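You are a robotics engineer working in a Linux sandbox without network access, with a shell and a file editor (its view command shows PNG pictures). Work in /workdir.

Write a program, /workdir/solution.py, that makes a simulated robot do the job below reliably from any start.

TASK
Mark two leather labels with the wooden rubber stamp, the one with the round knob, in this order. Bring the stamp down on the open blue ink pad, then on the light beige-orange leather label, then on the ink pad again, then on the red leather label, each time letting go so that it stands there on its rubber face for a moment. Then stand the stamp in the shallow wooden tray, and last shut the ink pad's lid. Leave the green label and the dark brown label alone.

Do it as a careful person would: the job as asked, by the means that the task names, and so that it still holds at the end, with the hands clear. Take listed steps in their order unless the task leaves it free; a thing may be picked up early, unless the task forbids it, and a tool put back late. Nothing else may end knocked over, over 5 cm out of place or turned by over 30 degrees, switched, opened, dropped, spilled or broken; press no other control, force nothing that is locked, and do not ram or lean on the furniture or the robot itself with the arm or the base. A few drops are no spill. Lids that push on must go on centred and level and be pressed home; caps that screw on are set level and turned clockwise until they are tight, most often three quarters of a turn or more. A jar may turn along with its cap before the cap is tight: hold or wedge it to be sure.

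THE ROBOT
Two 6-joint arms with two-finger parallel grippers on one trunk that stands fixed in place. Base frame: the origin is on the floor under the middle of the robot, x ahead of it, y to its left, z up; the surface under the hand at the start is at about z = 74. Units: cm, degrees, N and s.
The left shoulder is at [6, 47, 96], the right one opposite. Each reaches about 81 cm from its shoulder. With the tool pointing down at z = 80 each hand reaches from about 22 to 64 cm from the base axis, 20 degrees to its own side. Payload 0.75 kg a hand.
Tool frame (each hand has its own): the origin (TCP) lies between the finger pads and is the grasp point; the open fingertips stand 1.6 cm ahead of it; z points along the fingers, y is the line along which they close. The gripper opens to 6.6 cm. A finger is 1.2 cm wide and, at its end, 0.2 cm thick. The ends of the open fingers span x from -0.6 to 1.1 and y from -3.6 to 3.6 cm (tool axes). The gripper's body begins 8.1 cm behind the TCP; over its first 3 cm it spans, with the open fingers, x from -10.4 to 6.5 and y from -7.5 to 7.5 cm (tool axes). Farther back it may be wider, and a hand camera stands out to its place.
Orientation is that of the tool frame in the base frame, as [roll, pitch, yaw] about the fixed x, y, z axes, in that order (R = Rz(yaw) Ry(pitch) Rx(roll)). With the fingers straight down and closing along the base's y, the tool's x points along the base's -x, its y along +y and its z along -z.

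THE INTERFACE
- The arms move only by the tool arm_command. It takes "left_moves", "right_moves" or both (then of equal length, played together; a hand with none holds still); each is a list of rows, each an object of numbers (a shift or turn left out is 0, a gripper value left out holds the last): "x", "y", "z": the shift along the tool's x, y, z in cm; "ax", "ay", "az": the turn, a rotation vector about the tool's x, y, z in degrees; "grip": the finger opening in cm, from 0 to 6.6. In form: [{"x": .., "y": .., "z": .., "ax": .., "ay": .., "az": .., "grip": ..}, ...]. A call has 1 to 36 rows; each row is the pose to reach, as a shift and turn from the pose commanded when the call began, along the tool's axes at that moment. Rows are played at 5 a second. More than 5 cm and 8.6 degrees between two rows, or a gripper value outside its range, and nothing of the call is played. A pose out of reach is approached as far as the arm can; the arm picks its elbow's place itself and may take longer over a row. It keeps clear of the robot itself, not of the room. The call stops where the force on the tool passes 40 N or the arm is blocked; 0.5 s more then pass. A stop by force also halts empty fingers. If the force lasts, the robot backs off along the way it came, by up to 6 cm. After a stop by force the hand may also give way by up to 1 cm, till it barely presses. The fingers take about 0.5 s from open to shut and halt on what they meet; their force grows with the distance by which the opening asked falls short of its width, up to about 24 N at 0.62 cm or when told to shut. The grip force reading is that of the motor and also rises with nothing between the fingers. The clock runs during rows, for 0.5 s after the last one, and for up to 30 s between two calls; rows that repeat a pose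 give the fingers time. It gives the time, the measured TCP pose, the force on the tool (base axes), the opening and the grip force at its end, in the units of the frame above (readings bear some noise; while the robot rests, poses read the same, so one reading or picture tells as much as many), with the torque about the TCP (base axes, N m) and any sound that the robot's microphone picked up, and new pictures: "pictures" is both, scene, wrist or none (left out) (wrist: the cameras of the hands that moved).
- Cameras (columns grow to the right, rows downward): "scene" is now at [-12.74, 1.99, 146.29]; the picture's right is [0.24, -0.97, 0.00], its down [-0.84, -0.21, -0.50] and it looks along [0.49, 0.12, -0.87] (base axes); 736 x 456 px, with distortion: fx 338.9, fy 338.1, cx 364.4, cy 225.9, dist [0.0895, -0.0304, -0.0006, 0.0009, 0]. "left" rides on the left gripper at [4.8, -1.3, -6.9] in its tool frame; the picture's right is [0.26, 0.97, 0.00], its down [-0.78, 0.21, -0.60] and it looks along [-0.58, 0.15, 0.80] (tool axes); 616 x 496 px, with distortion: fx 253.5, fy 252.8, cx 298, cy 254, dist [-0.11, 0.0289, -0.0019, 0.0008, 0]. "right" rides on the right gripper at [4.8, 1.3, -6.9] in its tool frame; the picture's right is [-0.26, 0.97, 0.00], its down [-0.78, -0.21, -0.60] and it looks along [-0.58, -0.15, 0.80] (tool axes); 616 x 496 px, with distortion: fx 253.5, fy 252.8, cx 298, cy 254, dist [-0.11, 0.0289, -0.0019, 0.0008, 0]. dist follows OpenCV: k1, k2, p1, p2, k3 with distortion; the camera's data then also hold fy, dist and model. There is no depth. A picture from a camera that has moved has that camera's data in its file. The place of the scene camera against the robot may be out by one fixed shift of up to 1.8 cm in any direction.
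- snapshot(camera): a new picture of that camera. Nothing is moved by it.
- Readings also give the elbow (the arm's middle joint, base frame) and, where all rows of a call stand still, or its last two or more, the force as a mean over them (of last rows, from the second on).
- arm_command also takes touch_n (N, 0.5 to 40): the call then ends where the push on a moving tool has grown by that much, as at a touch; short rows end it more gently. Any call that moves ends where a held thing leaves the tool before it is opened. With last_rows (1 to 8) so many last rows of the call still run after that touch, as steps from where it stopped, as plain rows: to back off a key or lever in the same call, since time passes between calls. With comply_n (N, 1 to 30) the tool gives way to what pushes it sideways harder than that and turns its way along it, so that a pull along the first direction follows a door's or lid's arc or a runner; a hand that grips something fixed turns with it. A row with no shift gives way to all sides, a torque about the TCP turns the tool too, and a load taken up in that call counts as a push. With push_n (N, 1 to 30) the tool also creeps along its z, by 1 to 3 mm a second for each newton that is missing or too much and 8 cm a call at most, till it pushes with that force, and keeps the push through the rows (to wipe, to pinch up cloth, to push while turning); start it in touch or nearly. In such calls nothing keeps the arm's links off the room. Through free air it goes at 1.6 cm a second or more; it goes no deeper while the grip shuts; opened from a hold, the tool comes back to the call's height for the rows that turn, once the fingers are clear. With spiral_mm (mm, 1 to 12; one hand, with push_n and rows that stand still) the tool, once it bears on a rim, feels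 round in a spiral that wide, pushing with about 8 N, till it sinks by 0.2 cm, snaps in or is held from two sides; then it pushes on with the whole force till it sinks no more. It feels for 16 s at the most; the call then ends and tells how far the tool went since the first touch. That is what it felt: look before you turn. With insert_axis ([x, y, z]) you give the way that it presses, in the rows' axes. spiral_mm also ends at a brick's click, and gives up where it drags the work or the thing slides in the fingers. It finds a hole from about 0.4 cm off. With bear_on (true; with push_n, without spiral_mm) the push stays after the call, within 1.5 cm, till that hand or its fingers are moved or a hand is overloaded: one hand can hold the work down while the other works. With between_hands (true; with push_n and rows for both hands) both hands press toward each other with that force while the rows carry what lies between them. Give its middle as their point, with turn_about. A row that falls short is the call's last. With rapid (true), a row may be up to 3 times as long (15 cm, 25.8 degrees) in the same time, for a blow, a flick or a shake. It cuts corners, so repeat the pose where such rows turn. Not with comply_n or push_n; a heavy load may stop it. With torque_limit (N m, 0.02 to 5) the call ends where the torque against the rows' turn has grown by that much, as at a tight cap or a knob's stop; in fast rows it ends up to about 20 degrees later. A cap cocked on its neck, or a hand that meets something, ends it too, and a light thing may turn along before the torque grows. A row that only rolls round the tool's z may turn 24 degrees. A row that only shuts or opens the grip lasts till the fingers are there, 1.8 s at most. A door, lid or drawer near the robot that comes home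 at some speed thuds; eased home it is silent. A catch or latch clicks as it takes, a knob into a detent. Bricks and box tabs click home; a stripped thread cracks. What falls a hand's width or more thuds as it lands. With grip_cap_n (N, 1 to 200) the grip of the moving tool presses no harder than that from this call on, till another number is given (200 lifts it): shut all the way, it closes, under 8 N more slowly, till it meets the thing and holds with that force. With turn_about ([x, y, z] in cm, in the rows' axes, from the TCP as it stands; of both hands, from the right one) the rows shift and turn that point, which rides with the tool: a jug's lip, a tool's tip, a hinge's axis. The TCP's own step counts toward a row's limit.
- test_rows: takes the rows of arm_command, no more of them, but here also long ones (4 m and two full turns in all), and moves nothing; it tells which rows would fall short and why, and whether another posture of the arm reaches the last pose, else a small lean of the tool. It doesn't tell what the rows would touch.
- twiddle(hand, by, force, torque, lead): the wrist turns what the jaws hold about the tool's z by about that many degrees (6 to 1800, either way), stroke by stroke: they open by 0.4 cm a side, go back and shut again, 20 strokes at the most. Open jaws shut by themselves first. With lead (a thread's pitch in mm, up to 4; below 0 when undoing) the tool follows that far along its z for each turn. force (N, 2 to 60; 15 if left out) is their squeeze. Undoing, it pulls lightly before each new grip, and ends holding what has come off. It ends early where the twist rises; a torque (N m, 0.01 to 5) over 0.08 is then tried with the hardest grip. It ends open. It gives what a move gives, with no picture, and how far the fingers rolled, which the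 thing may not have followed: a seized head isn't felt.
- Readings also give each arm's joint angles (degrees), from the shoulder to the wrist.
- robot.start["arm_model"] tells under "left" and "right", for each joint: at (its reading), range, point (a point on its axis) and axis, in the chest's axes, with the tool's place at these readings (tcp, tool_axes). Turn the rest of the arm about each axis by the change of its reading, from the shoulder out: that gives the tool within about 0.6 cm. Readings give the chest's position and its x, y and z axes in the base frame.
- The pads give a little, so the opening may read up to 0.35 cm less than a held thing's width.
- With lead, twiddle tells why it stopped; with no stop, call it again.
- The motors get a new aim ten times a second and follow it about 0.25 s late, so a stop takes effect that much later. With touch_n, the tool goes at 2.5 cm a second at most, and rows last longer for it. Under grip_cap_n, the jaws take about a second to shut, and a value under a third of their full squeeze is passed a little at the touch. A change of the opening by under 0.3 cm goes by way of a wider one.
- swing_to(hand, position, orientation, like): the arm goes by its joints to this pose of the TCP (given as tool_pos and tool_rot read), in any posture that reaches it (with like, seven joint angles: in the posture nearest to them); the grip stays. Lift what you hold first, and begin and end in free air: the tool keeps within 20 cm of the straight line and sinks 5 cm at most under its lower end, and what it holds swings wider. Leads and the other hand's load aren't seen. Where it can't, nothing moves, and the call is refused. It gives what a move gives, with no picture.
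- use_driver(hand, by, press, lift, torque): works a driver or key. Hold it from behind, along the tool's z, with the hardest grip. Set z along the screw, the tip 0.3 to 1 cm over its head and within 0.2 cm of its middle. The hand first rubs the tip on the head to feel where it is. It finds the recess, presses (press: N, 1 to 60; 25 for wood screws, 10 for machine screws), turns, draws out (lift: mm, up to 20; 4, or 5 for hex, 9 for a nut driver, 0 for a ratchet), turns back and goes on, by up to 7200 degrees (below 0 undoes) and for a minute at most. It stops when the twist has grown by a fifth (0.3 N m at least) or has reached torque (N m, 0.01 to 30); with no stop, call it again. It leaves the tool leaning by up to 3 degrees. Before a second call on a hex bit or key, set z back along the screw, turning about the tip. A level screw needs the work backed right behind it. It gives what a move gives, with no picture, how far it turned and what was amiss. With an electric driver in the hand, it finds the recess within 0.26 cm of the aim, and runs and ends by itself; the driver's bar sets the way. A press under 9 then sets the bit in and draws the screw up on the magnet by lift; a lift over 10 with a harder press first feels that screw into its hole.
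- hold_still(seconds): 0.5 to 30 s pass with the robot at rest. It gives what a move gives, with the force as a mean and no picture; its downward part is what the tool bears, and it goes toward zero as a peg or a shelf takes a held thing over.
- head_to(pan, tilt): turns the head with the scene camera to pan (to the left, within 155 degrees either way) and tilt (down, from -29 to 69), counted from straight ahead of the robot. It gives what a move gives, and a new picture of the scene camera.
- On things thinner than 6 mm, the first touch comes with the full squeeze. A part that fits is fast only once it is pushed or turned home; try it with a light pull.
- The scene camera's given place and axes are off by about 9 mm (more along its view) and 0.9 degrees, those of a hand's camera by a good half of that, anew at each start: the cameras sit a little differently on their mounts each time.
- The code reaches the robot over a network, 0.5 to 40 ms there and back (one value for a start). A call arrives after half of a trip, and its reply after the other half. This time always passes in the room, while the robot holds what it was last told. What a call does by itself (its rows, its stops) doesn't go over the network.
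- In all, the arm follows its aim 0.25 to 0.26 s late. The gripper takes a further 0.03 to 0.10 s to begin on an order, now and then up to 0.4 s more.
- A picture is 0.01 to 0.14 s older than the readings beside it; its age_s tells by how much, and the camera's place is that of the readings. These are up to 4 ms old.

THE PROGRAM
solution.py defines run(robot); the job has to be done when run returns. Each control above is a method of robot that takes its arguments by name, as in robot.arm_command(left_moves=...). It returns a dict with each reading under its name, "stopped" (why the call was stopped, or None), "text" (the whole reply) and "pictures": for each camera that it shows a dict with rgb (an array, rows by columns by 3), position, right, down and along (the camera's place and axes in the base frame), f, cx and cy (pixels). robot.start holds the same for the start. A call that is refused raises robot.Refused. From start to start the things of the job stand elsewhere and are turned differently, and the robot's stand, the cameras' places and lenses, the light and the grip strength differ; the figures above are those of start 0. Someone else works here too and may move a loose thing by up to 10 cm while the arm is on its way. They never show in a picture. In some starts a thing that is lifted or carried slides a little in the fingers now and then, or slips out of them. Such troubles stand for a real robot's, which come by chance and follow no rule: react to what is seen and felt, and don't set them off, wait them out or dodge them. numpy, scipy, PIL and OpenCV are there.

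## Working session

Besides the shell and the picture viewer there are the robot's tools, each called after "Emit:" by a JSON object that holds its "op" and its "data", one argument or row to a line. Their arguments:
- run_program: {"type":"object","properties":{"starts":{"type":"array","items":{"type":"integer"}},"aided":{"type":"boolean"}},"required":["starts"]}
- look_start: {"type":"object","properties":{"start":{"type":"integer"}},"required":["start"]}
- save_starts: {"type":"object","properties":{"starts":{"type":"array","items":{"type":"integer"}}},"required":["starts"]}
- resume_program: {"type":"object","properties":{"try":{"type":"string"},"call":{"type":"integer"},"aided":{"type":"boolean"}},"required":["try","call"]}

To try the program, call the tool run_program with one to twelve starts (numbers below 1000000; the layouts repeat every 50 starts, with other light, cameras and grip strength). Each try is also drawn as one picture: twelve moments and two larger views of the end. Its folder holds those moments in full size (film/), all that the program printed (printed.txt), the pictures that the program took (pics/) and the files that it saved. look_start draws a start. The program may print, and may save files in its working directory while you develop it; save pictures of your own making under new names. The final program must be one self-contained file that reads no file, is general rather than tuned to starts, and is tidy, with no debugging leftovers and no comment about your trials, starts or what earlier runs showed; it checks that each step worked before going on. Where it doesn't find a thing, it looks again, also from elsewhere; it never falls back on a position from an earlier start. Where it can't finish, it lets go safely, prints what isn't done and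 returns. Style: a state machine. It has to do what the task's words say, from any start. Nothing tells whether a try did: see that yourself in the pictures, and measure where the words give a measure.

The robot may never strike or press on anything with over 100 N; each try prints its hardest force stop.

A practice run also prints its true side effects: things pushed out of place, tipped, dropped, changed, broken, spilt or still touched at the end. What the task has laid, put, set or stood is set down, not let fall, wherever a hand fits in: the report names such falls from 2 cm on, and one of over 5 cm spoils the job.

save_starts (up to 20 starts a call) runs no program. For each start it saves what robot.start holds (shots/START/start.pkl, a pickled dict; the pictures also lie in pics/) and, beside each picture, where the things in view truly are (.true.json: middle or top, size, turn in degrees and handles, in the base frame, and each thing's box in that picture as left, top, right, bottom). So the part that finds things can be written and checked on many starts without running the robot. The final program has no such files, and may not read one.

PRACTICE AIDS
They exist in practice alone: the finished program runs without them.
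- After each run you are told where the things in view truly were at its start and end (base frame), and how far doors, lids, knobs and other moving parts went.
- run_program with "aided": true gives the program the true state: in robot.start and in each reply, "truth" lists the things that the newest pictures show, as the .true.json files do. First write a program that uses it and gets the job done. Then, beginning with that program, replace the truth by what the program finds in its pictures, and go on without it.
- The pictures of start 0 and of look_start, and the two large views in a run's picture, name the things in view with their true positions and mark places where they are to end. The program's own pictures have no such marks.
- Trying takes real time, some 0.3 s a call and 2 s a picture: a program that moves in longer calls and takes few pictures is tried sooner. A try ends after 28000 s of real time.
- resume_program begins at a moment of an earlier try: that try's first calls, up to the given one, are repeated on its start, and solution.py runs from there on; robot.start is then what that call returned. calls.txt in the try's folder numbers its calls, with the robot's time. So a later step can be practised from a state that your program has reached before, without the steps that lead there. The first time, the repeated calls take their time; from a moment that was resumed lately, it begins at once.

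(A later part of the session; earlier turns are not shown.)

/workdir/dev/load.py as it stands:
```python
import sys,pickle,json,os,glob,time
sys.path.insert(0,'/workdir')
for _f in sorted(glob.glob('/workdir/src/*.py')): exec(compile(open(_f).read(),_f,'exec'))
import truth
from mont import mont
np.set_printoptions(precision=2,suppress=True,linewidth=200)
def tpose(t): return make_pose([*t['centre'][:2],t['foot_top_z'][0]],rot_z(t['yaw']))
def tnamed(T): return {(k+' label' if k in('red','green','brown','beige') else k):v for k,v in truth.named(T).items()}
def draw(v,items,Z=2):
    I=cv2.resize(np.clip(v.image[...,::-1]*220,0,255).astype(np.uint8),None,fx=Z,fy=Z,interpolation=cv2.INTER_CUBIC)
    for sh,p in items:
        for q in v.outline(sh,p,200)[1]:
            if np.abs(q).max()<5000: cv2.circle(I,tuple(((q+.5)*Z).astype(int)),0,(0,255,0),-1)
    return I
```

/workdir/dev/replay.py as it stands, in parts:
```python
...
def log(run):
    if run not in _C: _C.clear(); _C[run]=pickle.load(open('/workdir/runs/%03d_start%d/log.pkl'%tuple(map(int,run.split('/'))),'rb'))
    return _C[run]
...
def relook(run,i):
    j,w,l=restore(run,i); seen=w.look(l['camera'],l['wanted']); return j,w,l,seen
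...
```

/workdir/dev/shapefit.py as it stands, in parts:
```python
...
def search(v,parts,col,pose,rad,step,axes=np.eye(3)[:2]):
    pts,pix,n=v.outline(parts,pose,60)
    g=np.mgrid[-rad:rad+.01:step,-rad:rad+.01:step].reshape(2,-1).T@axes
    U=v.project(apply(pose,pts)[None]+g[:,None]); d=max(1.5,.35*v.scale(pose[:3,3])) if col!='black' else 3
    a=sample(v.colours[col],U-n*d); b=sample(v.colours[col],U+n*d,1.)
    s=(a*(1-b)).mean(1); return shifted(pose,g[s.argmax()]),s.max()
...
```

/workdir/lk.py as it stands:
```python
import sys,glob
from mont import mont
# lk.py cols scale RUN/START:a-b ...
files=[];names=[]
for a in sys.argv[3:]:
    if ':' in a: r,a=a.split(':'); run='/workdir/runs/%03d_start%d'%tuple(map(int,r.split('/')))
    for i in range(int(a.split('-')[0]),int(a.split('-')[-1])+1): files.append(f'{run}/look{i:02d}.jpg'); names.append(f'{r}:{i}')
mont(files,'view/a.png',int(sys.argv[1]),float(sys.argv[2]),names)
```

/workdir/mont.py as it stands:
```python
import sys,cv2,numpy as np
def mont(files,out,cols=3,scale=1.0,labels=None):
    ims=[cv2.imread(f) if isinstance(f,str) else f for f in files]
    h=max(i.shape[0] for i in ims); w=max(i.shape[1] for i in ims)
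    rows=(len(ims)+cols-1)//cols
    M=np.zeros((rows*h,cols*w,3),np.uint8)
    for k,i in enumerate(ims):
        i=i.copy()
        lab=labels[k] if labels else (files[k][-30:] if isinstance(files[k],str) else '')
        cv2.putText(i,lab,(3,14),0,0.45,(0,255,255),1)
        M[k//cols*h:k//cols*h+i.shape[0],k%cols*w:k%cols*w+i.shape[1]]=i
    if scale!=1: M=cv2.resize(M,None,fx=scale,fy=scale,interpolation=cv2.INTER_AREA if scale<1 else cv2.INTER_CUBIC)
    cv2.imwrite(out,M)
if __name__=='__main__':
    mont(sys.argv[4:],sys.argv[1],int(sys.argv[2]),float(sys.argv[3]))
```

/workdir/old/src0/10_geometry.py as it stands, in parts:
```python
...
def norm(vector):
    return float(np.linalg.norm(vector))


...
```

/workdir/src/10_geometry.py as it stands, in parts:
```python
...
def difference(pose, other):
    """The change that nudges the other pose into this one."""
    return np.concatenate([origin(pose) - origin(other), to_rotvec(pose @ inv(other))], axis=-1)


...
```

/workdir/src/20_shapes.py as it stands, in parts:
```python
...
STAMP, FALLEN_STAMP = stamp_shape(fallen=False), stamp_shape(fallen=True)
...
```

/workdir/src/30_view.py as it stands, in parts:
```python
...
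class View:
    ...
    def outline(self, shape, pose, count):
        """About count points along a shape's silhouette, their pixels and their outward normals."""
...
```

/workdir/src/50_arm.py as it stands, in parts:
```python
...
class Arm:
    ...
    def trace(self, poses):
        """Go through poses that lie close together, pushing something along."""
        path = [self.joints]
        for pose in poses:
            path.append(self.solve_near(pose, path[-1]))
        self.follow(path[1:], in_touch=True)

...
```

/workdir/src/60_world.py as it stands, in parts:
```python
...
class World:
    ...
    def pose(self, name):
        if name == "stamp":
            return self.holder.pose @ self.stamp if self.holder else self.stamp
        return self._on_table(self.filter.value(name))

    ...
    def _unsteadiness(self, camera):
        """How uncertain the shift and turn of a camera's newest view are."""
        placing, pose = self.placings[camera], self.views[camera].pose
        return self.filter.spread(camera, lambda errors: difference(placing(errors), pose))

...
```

View /workdir/view/a.png

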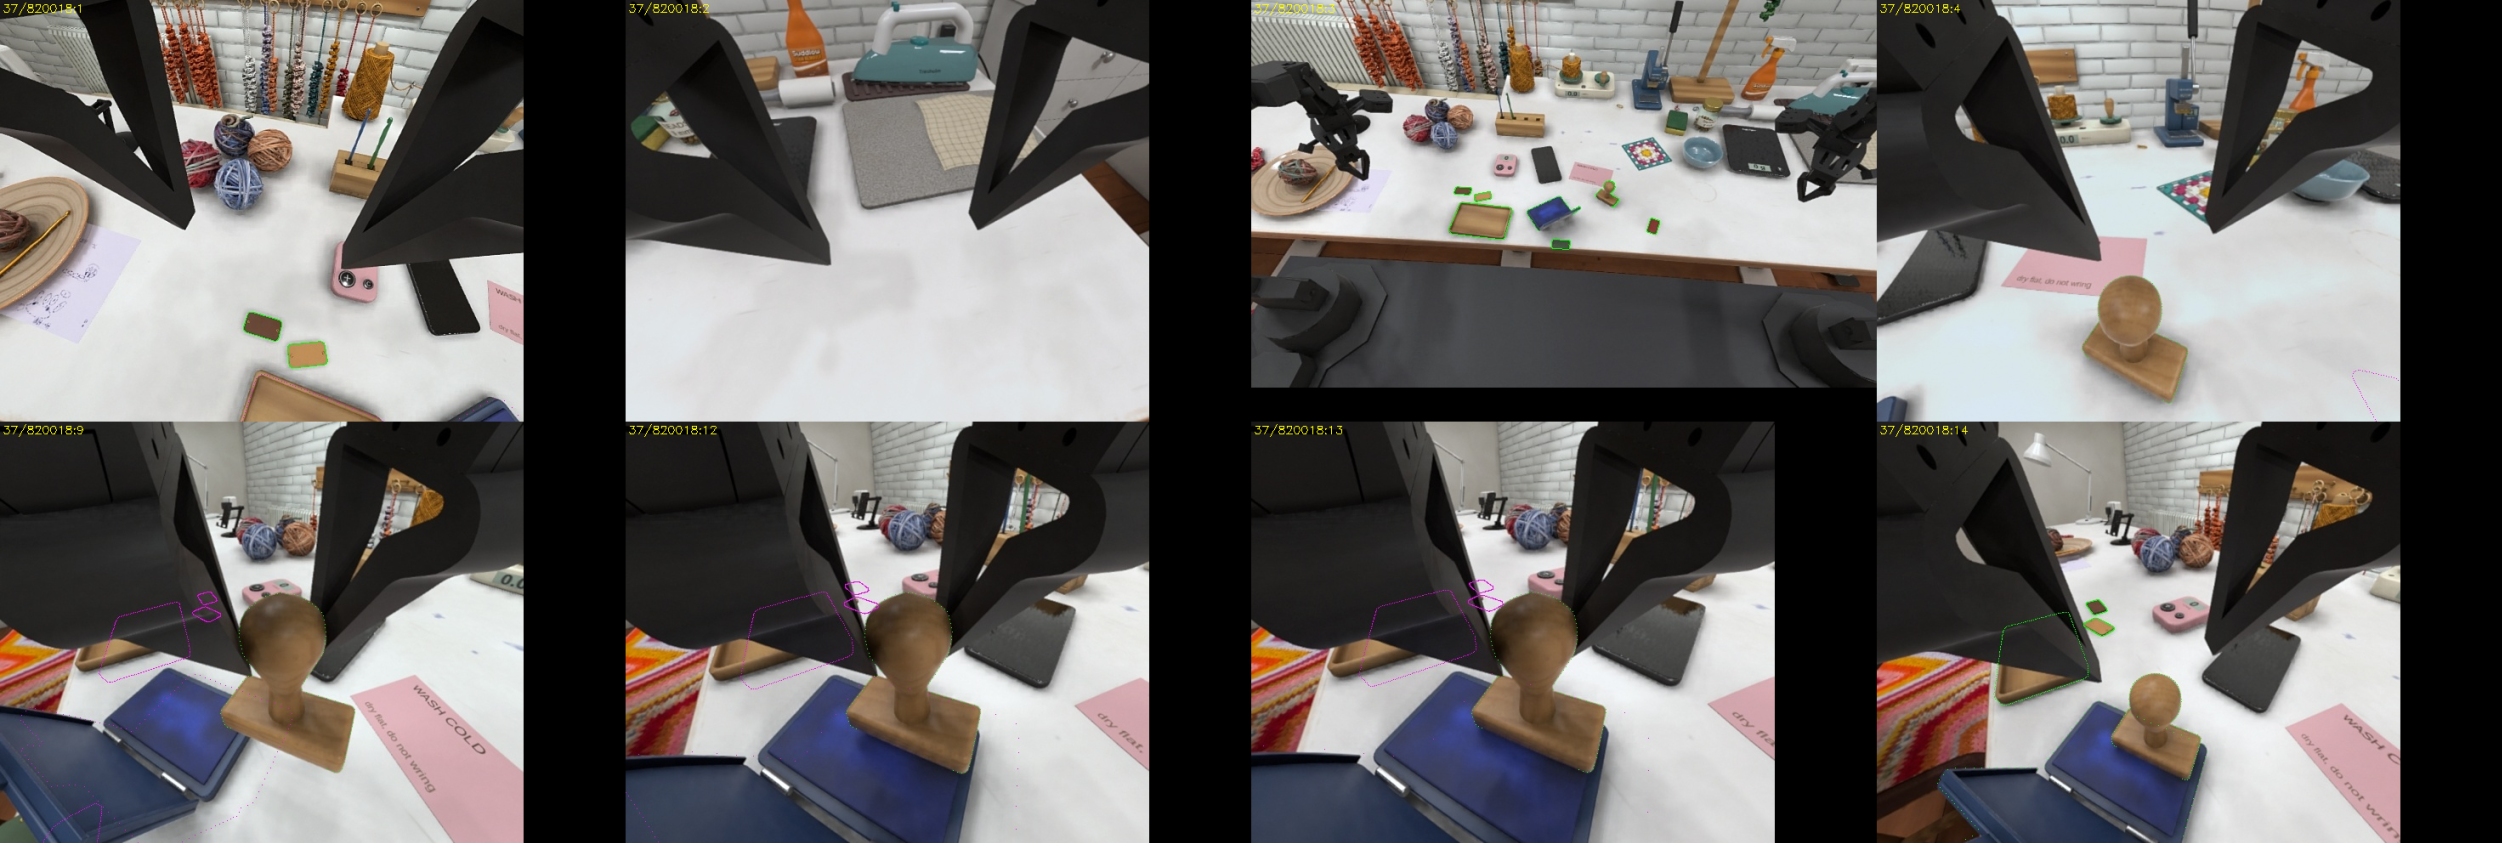

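```bash
cd /workdir && sed -n 276,440p src/80_job.py; grep -n "def is_plain" -B3 -A8 src/40_match.py; grep -n "def merit" -A6 src/40_match.py
```

```text
    # Moving

    def _travel(self, arm, tool):
        planner, goal = Planner(self.world, arm), arm.solve(tool)
        for _ in range(2):
            with suppress(FellShort):  # as it may where the wrist passes through straight
                arm.follow(planner.route(goal))
                return
        arm.follow(planner.route(goal))

    def _park(self, *arms):
        for arm in arms:
            rest = make_pose([33, 46 * arm.outward, 98], tool_rotation(-50 * arm.outward, 0))
            if distance(arm.pose, rest) > 4:
                self._travel(arm, rest)

    def _clear_the_way(self):
        self._park(self.planner.other)
        if abs(self.arm.opening - AJAR) > 0.3:
            self.arm.grip(AJAR)

    def _face_stamp(self, station):
        """Choose hand and grasp for taking the stamp to a station, go before it, and tell whether any will do."""
        self.arm, self.plan = self._best_arm(lambda planner: planner.transfer(station))
        if self.plan.grasp is None:
            return False
        self._clear_the_way()
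        self._travel(self.arm, backed_off(self.world.pose("stamp") @ self.plan.grasp))
        return True

    def _take_hold(self, grasp):
        """Centre the working hand on a grasp by sight, and shut its fingers."""
        world, arm = self.world, self.arm
        for _ in range(3):
            planned = world.pose("stamp")
            arm.settle(planned @ grasp)
            if "stamp" not in world.look(arm.side, {"stamp"}) or has_moved(planned, world.pose("stamp")):
                raise Setback("the stamp is not between the fingers")
            if distance(arm.pose, world.pose("stamp") @ grasp) < 0.3:
                break
        arm.relax()
        arm.grip(0.0)
        if not 2.2 < arm.opening < 3.5:
            raise Setback("the fingers missed the stamp")
        world.hand_stamp_to(arm)

    def _let_go(self, arm):
        if self.world.holder is arm:
            self.world.hand_stamp_to(None)
        arm.grip(AJAR)
        arm.glide(backed_off(arm.pose))

    def _put_down_here(self):
        lowest = min(apply(self.world.pose("stamp"), part)[:, 2].min() for part in STAMP.parts)
        with suppress(Setback):
            self.arm.lower(shifted(self.arm.pose, (TABLE_Z + 2.0 - lowest) * UP), most=2.6)
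        self._let_go(self.arm)

    # Choosing

    def _best_arm(self, make_plan):
        plans = {arm: make_plan(Planner(self.world, arm)) for arm in self.arms.values()}
        arm = min(plans, key=lambda arm: plans[arm].cost + 0.5 * (arm is not self.arm))
        return arm, plans[arm]

    def _choose_seat(self):
        self.plan = self.planner.delivery(self.station, inv(self.world.stamp)[None])
        return self.plan.seat is not None

    def _seat(self):
        return self.world.pose(self.station) @ self.plan.seat

    def _seated_tool(self):
        return self._seat() @ inv(self.world.stamp)

    # Looking

    def _viewpoints(self):
        """Bring one camera after another into place, and name it."""
        yield self.arm.side
        yield "scene"
        with suppress(Setback):
            self.arm.glide(shifted(backed_off(self.arm.pose), 7 * UP), stride=2.0)
            yield self.arm.side
        self._park(*self.arms.values())
        yield "scene"
        for x, y, heading in SEARCH_POSES:
            for arm in self.arms.values():
                if arm is not self.world.holder:
                    self._travel(arm, make_pose([x, y * arm.outward, 102], tool_rotation(heading * arm.outward, -15)))
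                    yield arm.side
                    self._park(arm)

    def _find(self, *names):
        """Look for things till all have been seen, and tell whether they have."""
        missing, viewpoints = set(names), self._viewpoints()
        while missing and (camera := next(viewpoints, None)):
            missing -= self.world.look(camera, missing)
        self._park(self.planner.other)
        self.world.known -= missing
        for name in missing:
            print(f"The {name} was not found.")
        return not missing

    def _sees(self, name):
        """Look for a thing with the working hand; if it isn't seen, its place is forgotten."""
        if name not in self.world.look(self.arm.side, {name}):
            self.world.known.discard(name)
        return name in self.world.known

    def _check_hold(self, *wanted):
        """See how the stamp sits in the fingers, and name the things seen."""
        if self.arm.opening < 1.0:
            raise Setback("the stamp has left the fingers")
        return self.world.look(self.arm.side, {"stamp", *wanted})

    def _stamp_on(self, name):
        if not {"stamp", name} <= self.world.known:
            return False
        stamp, station = inv(self.world.pose(name)) @ self.world.pose("stamp"), STATIONS[name]
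        return norm((origin(stamp) - station.seat)[:2]) < station.near and lean(stamp[:3, 2]) < 8


def run(robot):
    Job(robot).run()
62-    return match.support * match.visible ** 0.3
63-
64-
65:def is_plain(match):
66-    return match.visible > 0.6 and merit(match) > 0.78
67-
68-
69-def may_be_look_alike(shape, match):
70-    """Wooden and red clutter at the back of the table can mimic a flat thing's outline, though not flawlessly."""
71-    return shape.flat and shape.colour in ("wood", "red") and origin(match.pose)[0] > 50 and merit(match) < 0.92
72-
73-
61:def merit(match):
62-    return match.support * match.visible ** 0.3
63-
64-
65-def is_plain(match):
66-    return match.visible > 0.6 and merit(match) > 0.78
67-
```

```bash
cd /workdir && python lk.py 3 1.1 37/820005:38-39 37/820005:43-43 37/820005:47-48 37/820020:45-46 && cat dev/replay.py
```

```text
exec(open('/workdir/dev/load.py').read())
import copy as _cp
class Fake:
    Refused=KeyError
    def __init__(s,l): s.start=l['readings']; s.l=l
    def snapshot(s,camera): return {'pictures':{camera:dict(s.l['picture'],rgb=cv2.imdecode(s.l['picture']['rgb'],1))}}
_C={}
def log(run):
    if run not in _C: _C.clear(); _C[run]=pickle.load(open('/workdir/runs/%03d_start%d/log.pkl'%tuple(map(int,run.split('/'))),'rb'))
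    return _C[run]
def restore(run,i):
    l=log(run)['looks'][i]; j=Job(Fake(l)); w=j.world; b=_cp.deepcopy(l['before'])
    w.filter.state,w.filter.covariance=b.pop('filter'); w.__dict__.update(b); w.holder=j.arms.get(l['holder'])
    for h in SIDES: j.arms[h].offsets=w.filter.value(h)[6:]
    w._sight_fingertips=lambda c:None
    return j,w,l
def _note(fn, tag):
    def g(self, camera, name, *a, **k):
        m = fn(self, camera, name, *a, **k); self.last=getattr(self,'last',{}); self.last[tag+name]=m
        if m.visible > .25 or tag: self.notes=getattr(self,'notes','')+(f" {tag}{name[:2]}{m.visible*9.9:.0f}/{m.support*100:.0f}")
        return m
    return g
World._track = _note(World._track, ''); World._seek = _note(World._seek, 'S:')
def relook(run,i):
    j,w,l=restore(run,i); seen=w.look(l['camera'],l['wanted']); return j,w,l,seen
def cropat(I,v,p,r,Z,out=400):
    x,y=((v.project(p)+.5)*Z).astype(int); r=int(r*v.scale(p)*Z); I=cv2.copyMakeBorder(I,1500,1500,1500,1500,0)
    return cv2.resize(I[y+1500-r:y+1500+r,x+1500-r:x+1500+r],(out,out),interpolation=cv2.INTER_CUBIC)
```

View /workdir/view/a.png

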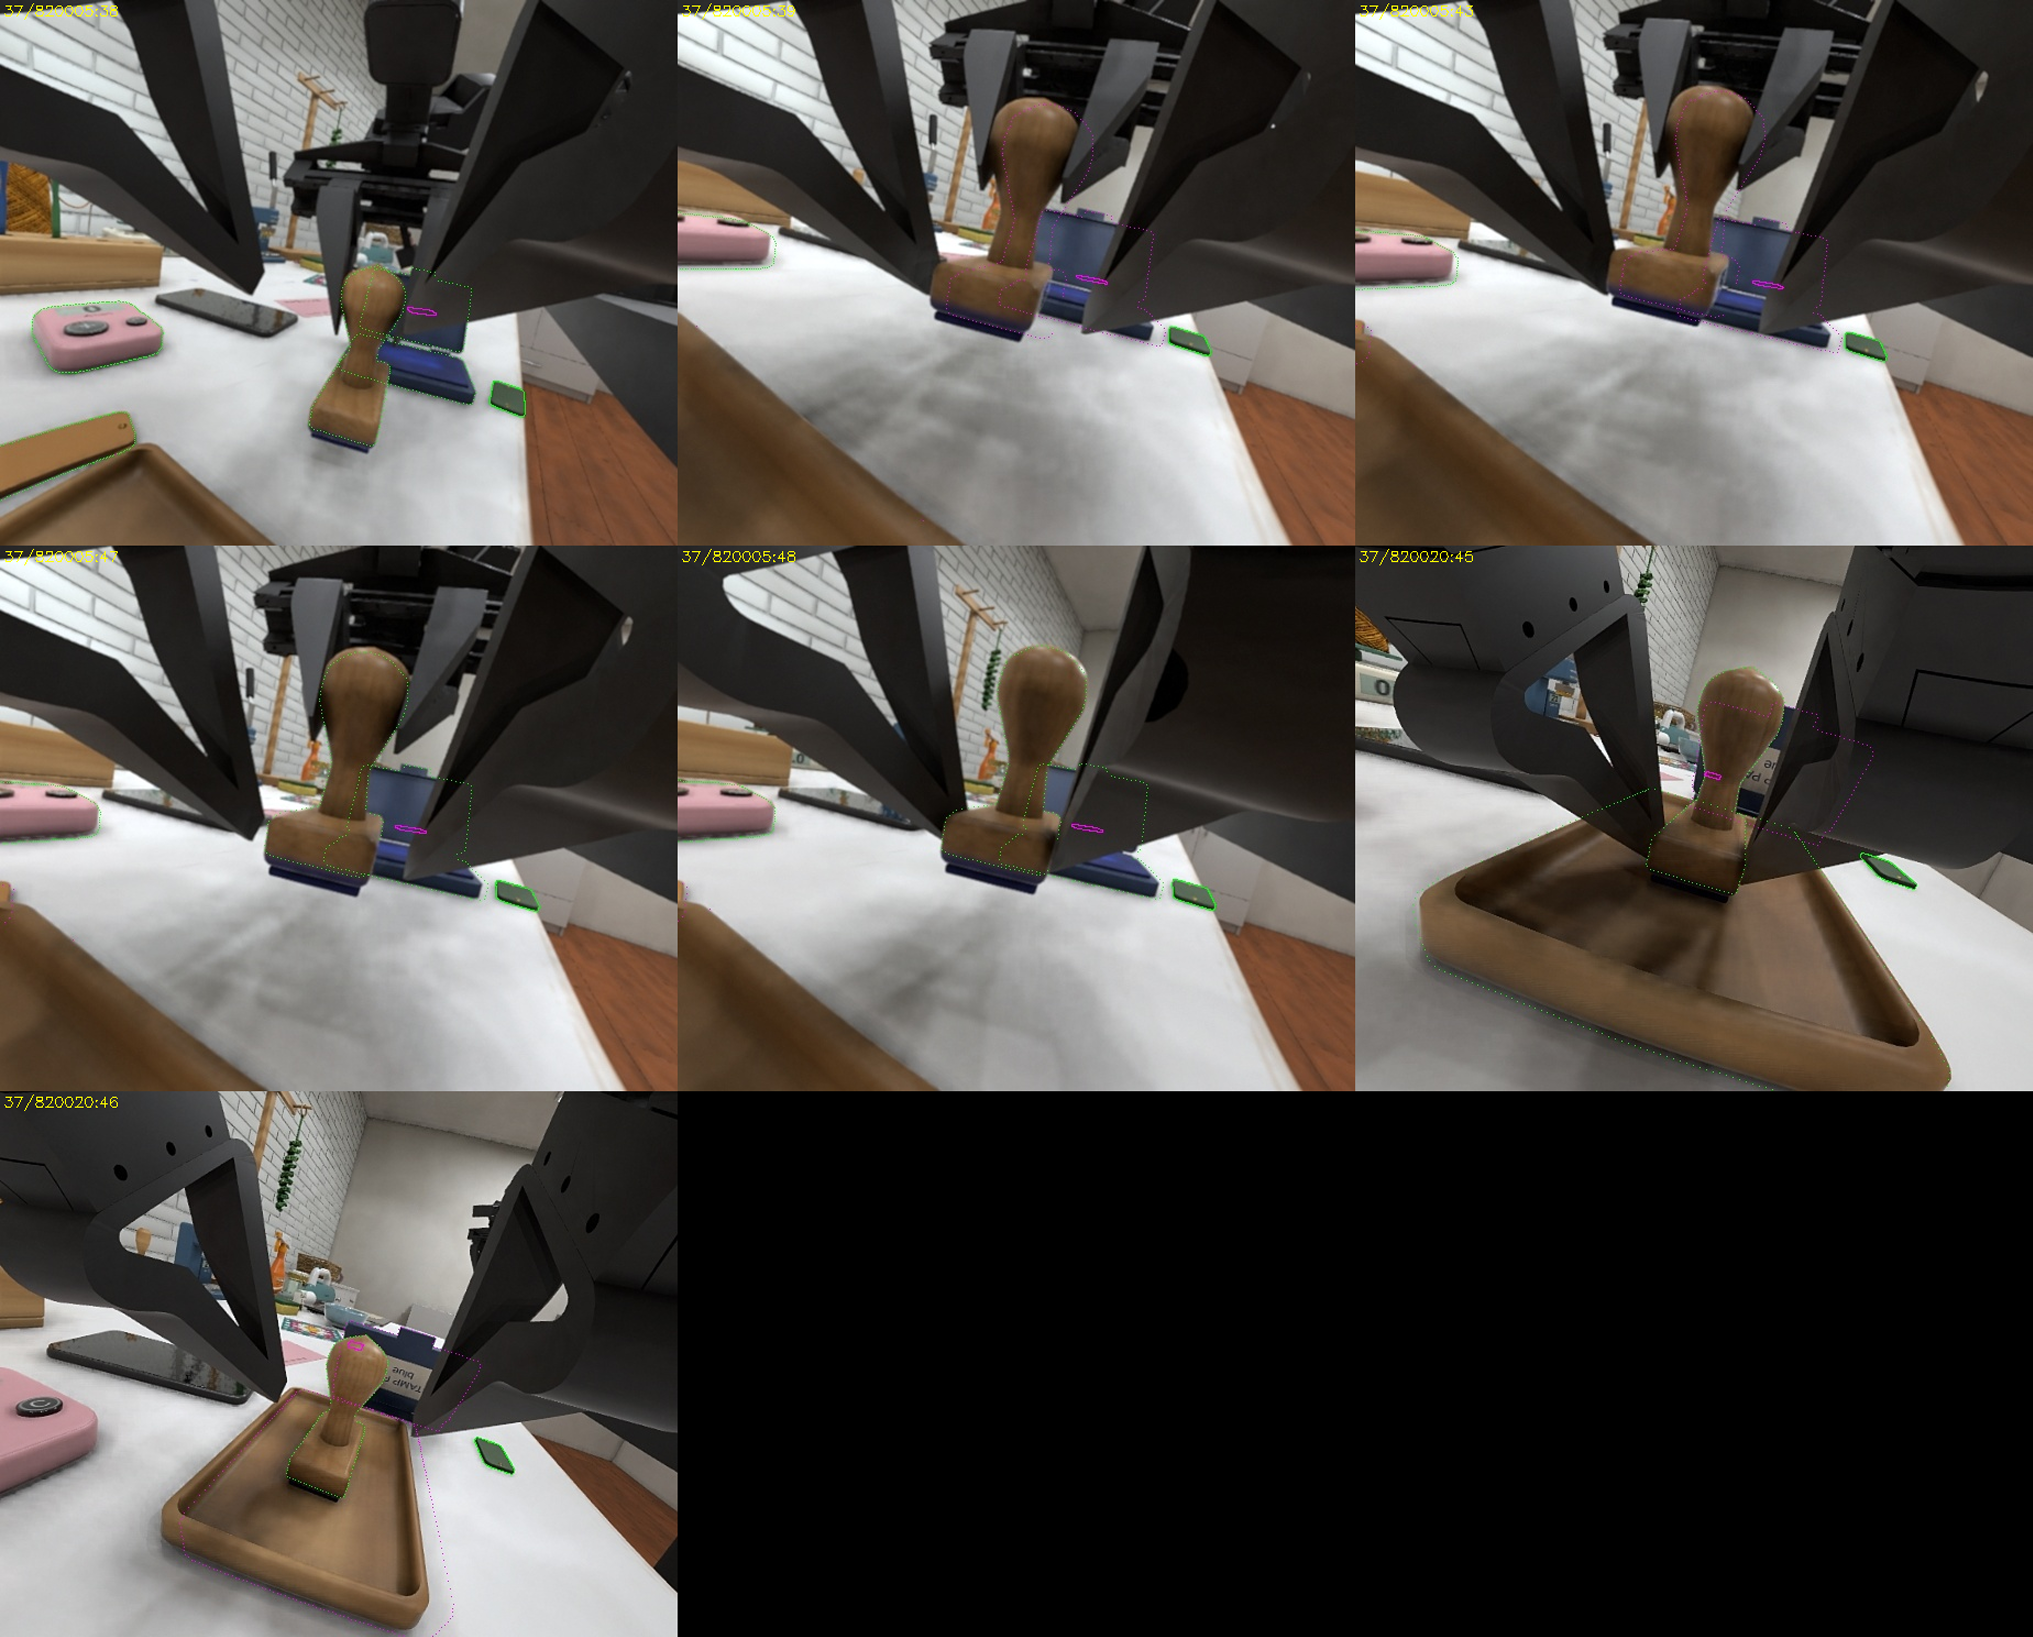

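```bash
cd /workdir && cat > dev/t_ho.py <<'E'
import glob,re,numpy as np
sup=[];unc=[];n=0
for f in sorted(glob.glob('runs/0[23]*_start*/trace.txt')):
    if int(f[5:8])<22: continue
    T=open(f).read().split('\n'); n+=1
    state='';giver=None;first={}
    for l in T:
        if l and l[0]!=' ':
            state=l.split()[0]; 
            if len(l.split())>5: giver=l.split()[5]
        m=re.match(r'  look (\d+) c\d+ (left|right) (.*) err \[(.*?)\]',l)
        if m:
            if state=='HAND_OVER' and m[2]!=giver:
                s=re.search(r'(?<!S:)st(\d+)/(\d+)',m[3])
                if s: sup.append((int(s[2]),int(s[1]),f[5:-10],m[1]))
            if state=='PREPARE' and not any(abs(float(x))>0 for x in m[4].split()): unc.append((f[5:-10],m[2]))
            if state in('SET_DOWN',) and not any(abs(float(x))>0 for x in m[4].split()): print('uncal set down',f,m[1])
print(n,len(sup)); print(sorted(sup)[:25]); print(len(unc),unc)
E
python dev/t_ho.py
```

```text
uncal set down runs/037_start820018/trace.txt 12
uncal set down runs/037_start820018/trace.txt 13
91 140
[(62, 7, '037_start820005', '39'), (65, 8, '037_start820005', '43'), (73, 8, '037_start820005', '47'), (78, 7, '030_start600016', '48'), (79, 7, '027_start202', '42'), (79, 7, '030_start600016', '65'), (80, 8, '024_start5266', '31'), (81, 7, '030_start600016', '49'), (81, 7, '037_start820035', '42'), (82, 7, '026_start300002', '39'), (82, 8, '024_start5266', '32'), (83, 6, '033_start93', '47'), (83, 7, '030_start600016', '64'), (83, 7, '037_start820035', '44'), (84, 5, '033_start43', '45'), (84, 9, '030_start600016', '50'), (85, 6, '022_start202', '46'), (85, 6, '024_start5266', '44'), (85, 6, '037_start820006', '40'), (85, 7, '030_start600016', '78'), (85, 9, '024_start5266', '33'), (85, 9, '030_start600016',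 '66'), (88, 7, '030_start600016', '76'), (88, 7, '037_start820064', '42'), (89, 7, '033_start93', '49')]
3 [('024_start5266', 'right'), ('029_start600003', 'right'), ('037_start820018', 'right')]
```

```bash
cd /workdir && export OMP_NUM_THREADS=1 OPENBLAS_NUM_THREADS=1 && cat > dev/t_steady.py <<'E'
exec(open('/workdir/dev/replay.py').read())
import glob
ims=[]
for i in (39,43):
    j,w,l,seen=relook('37/820005',i); m=w.last['stamp']; v=w.views[l['camera']]
    I=np.clip(v.image[...,::-1]*220,0,255).astype(np.uint8).copy()
    for q in v.outline(STAMP,m.pose,200)[1]: cv2.circle(I,tuple(np.round(q).astype(int)),0,(0,255,0),-1)
    ims.append(cv2.resize(I[::-1,::-1][50:350,170:470],None,fx=2.5,fy=2.5)); print(w.notes, difference(m.pose,w.pose('stamp')))
cv2.imwrite('view/a.png',np.hstack(ims))
out=[]
for f in sorted(glob.glob('runs/0[23]*_start*/log.pkl')):
    n=int(f[5:8])
    if n<26 or n==38: continue
    run='%d/%s'%(n,f.split('start')[1].split('/')[0])
    for i in (1,2):
        try: j,w,l,seen=relook(run,i)
        except Exception as e: print(run,e); continue
        out.append((round(norm(w._unsteadiness(l['camera'])[3:]),2),run,l['camera'],len(seen-{'stamp'})))
print(sorted(out)[::-1][:30], np.median([o[0] for o in out]), len(out))
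E
timeout 550 python dev/t_steady.py
```

```text
 pa3/86 gr9/98 ro4/73 pa3/86 st7/64 S:st6/67 ro4/73 [ 0.67  0.15  0.3   0.51 -0.38  1.37]
 pa4/91 gr10/98 ro5/83 pa4/90 st8/65 S:st7/62 ro5/83 [0.51 0.09 0.17 0.44 0.23 1.34]
[(np.float64(4.42), '37/820018', 'right', 0), (np.float64(4.42), '29/600003', 'right', 0), (np.float64(2.92), '27/210', 'right', 1), (np.float64(2.72), '37/820033', 'right', 1), (np.float64(2.7), '37/820028', 'right', 1), (np.float64(2.67), '30/600005', 'right', 1), (np.float64(2.67), '29/600005', 'right', 1), (np.float64(2.32), '26/5267', 'right', 1), (np.float64(2.15), '37/820018', 'left', 2), (np.float64(1.97), '33/93', 'left', 3), (np.float64(1.87), '27/205', 'left', 3), (np.float64(1.8), '26/300010', 'left', 3), (np.float64(1.79), '27/400036', 'left', 3), (np.float64(1.77), '27/300010', 'left', 3), (np.float64(1.56), '37/820014', 'left', 3), (np.float64(1.52), '27/210', 'left', 4), (np.float64(1.46), '37/820012', 'left', 4), (np.float64(1.46), '26/300037', 'right', 2), (np.float64(1.44), '37/820028', 'left', 4), (np.float64(1.4), '37/820035', 'left', 4), (np.float64(1.33), '37/820045', 'left', 4), (np.float64(1.3), '33/43', 'left', 4), (np.float64(1.3), '30/600030', 'left', 4), (np.float64(1.3), '29/600030', 'left', 4), (np.float64(1.3), '28/500004', 'right', 2), (np.float64(1.29), '37/820012', 'right', 3), (np.float64(1.24), '28/71027', 'left', 4), (np.float64(1.24), '27/71027', 'left', 4), (np.float64(1.24), '27/5263', 'left', 4), (np.float64(1.24), '26/71027', 'left', 4)] 1.06 108
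```

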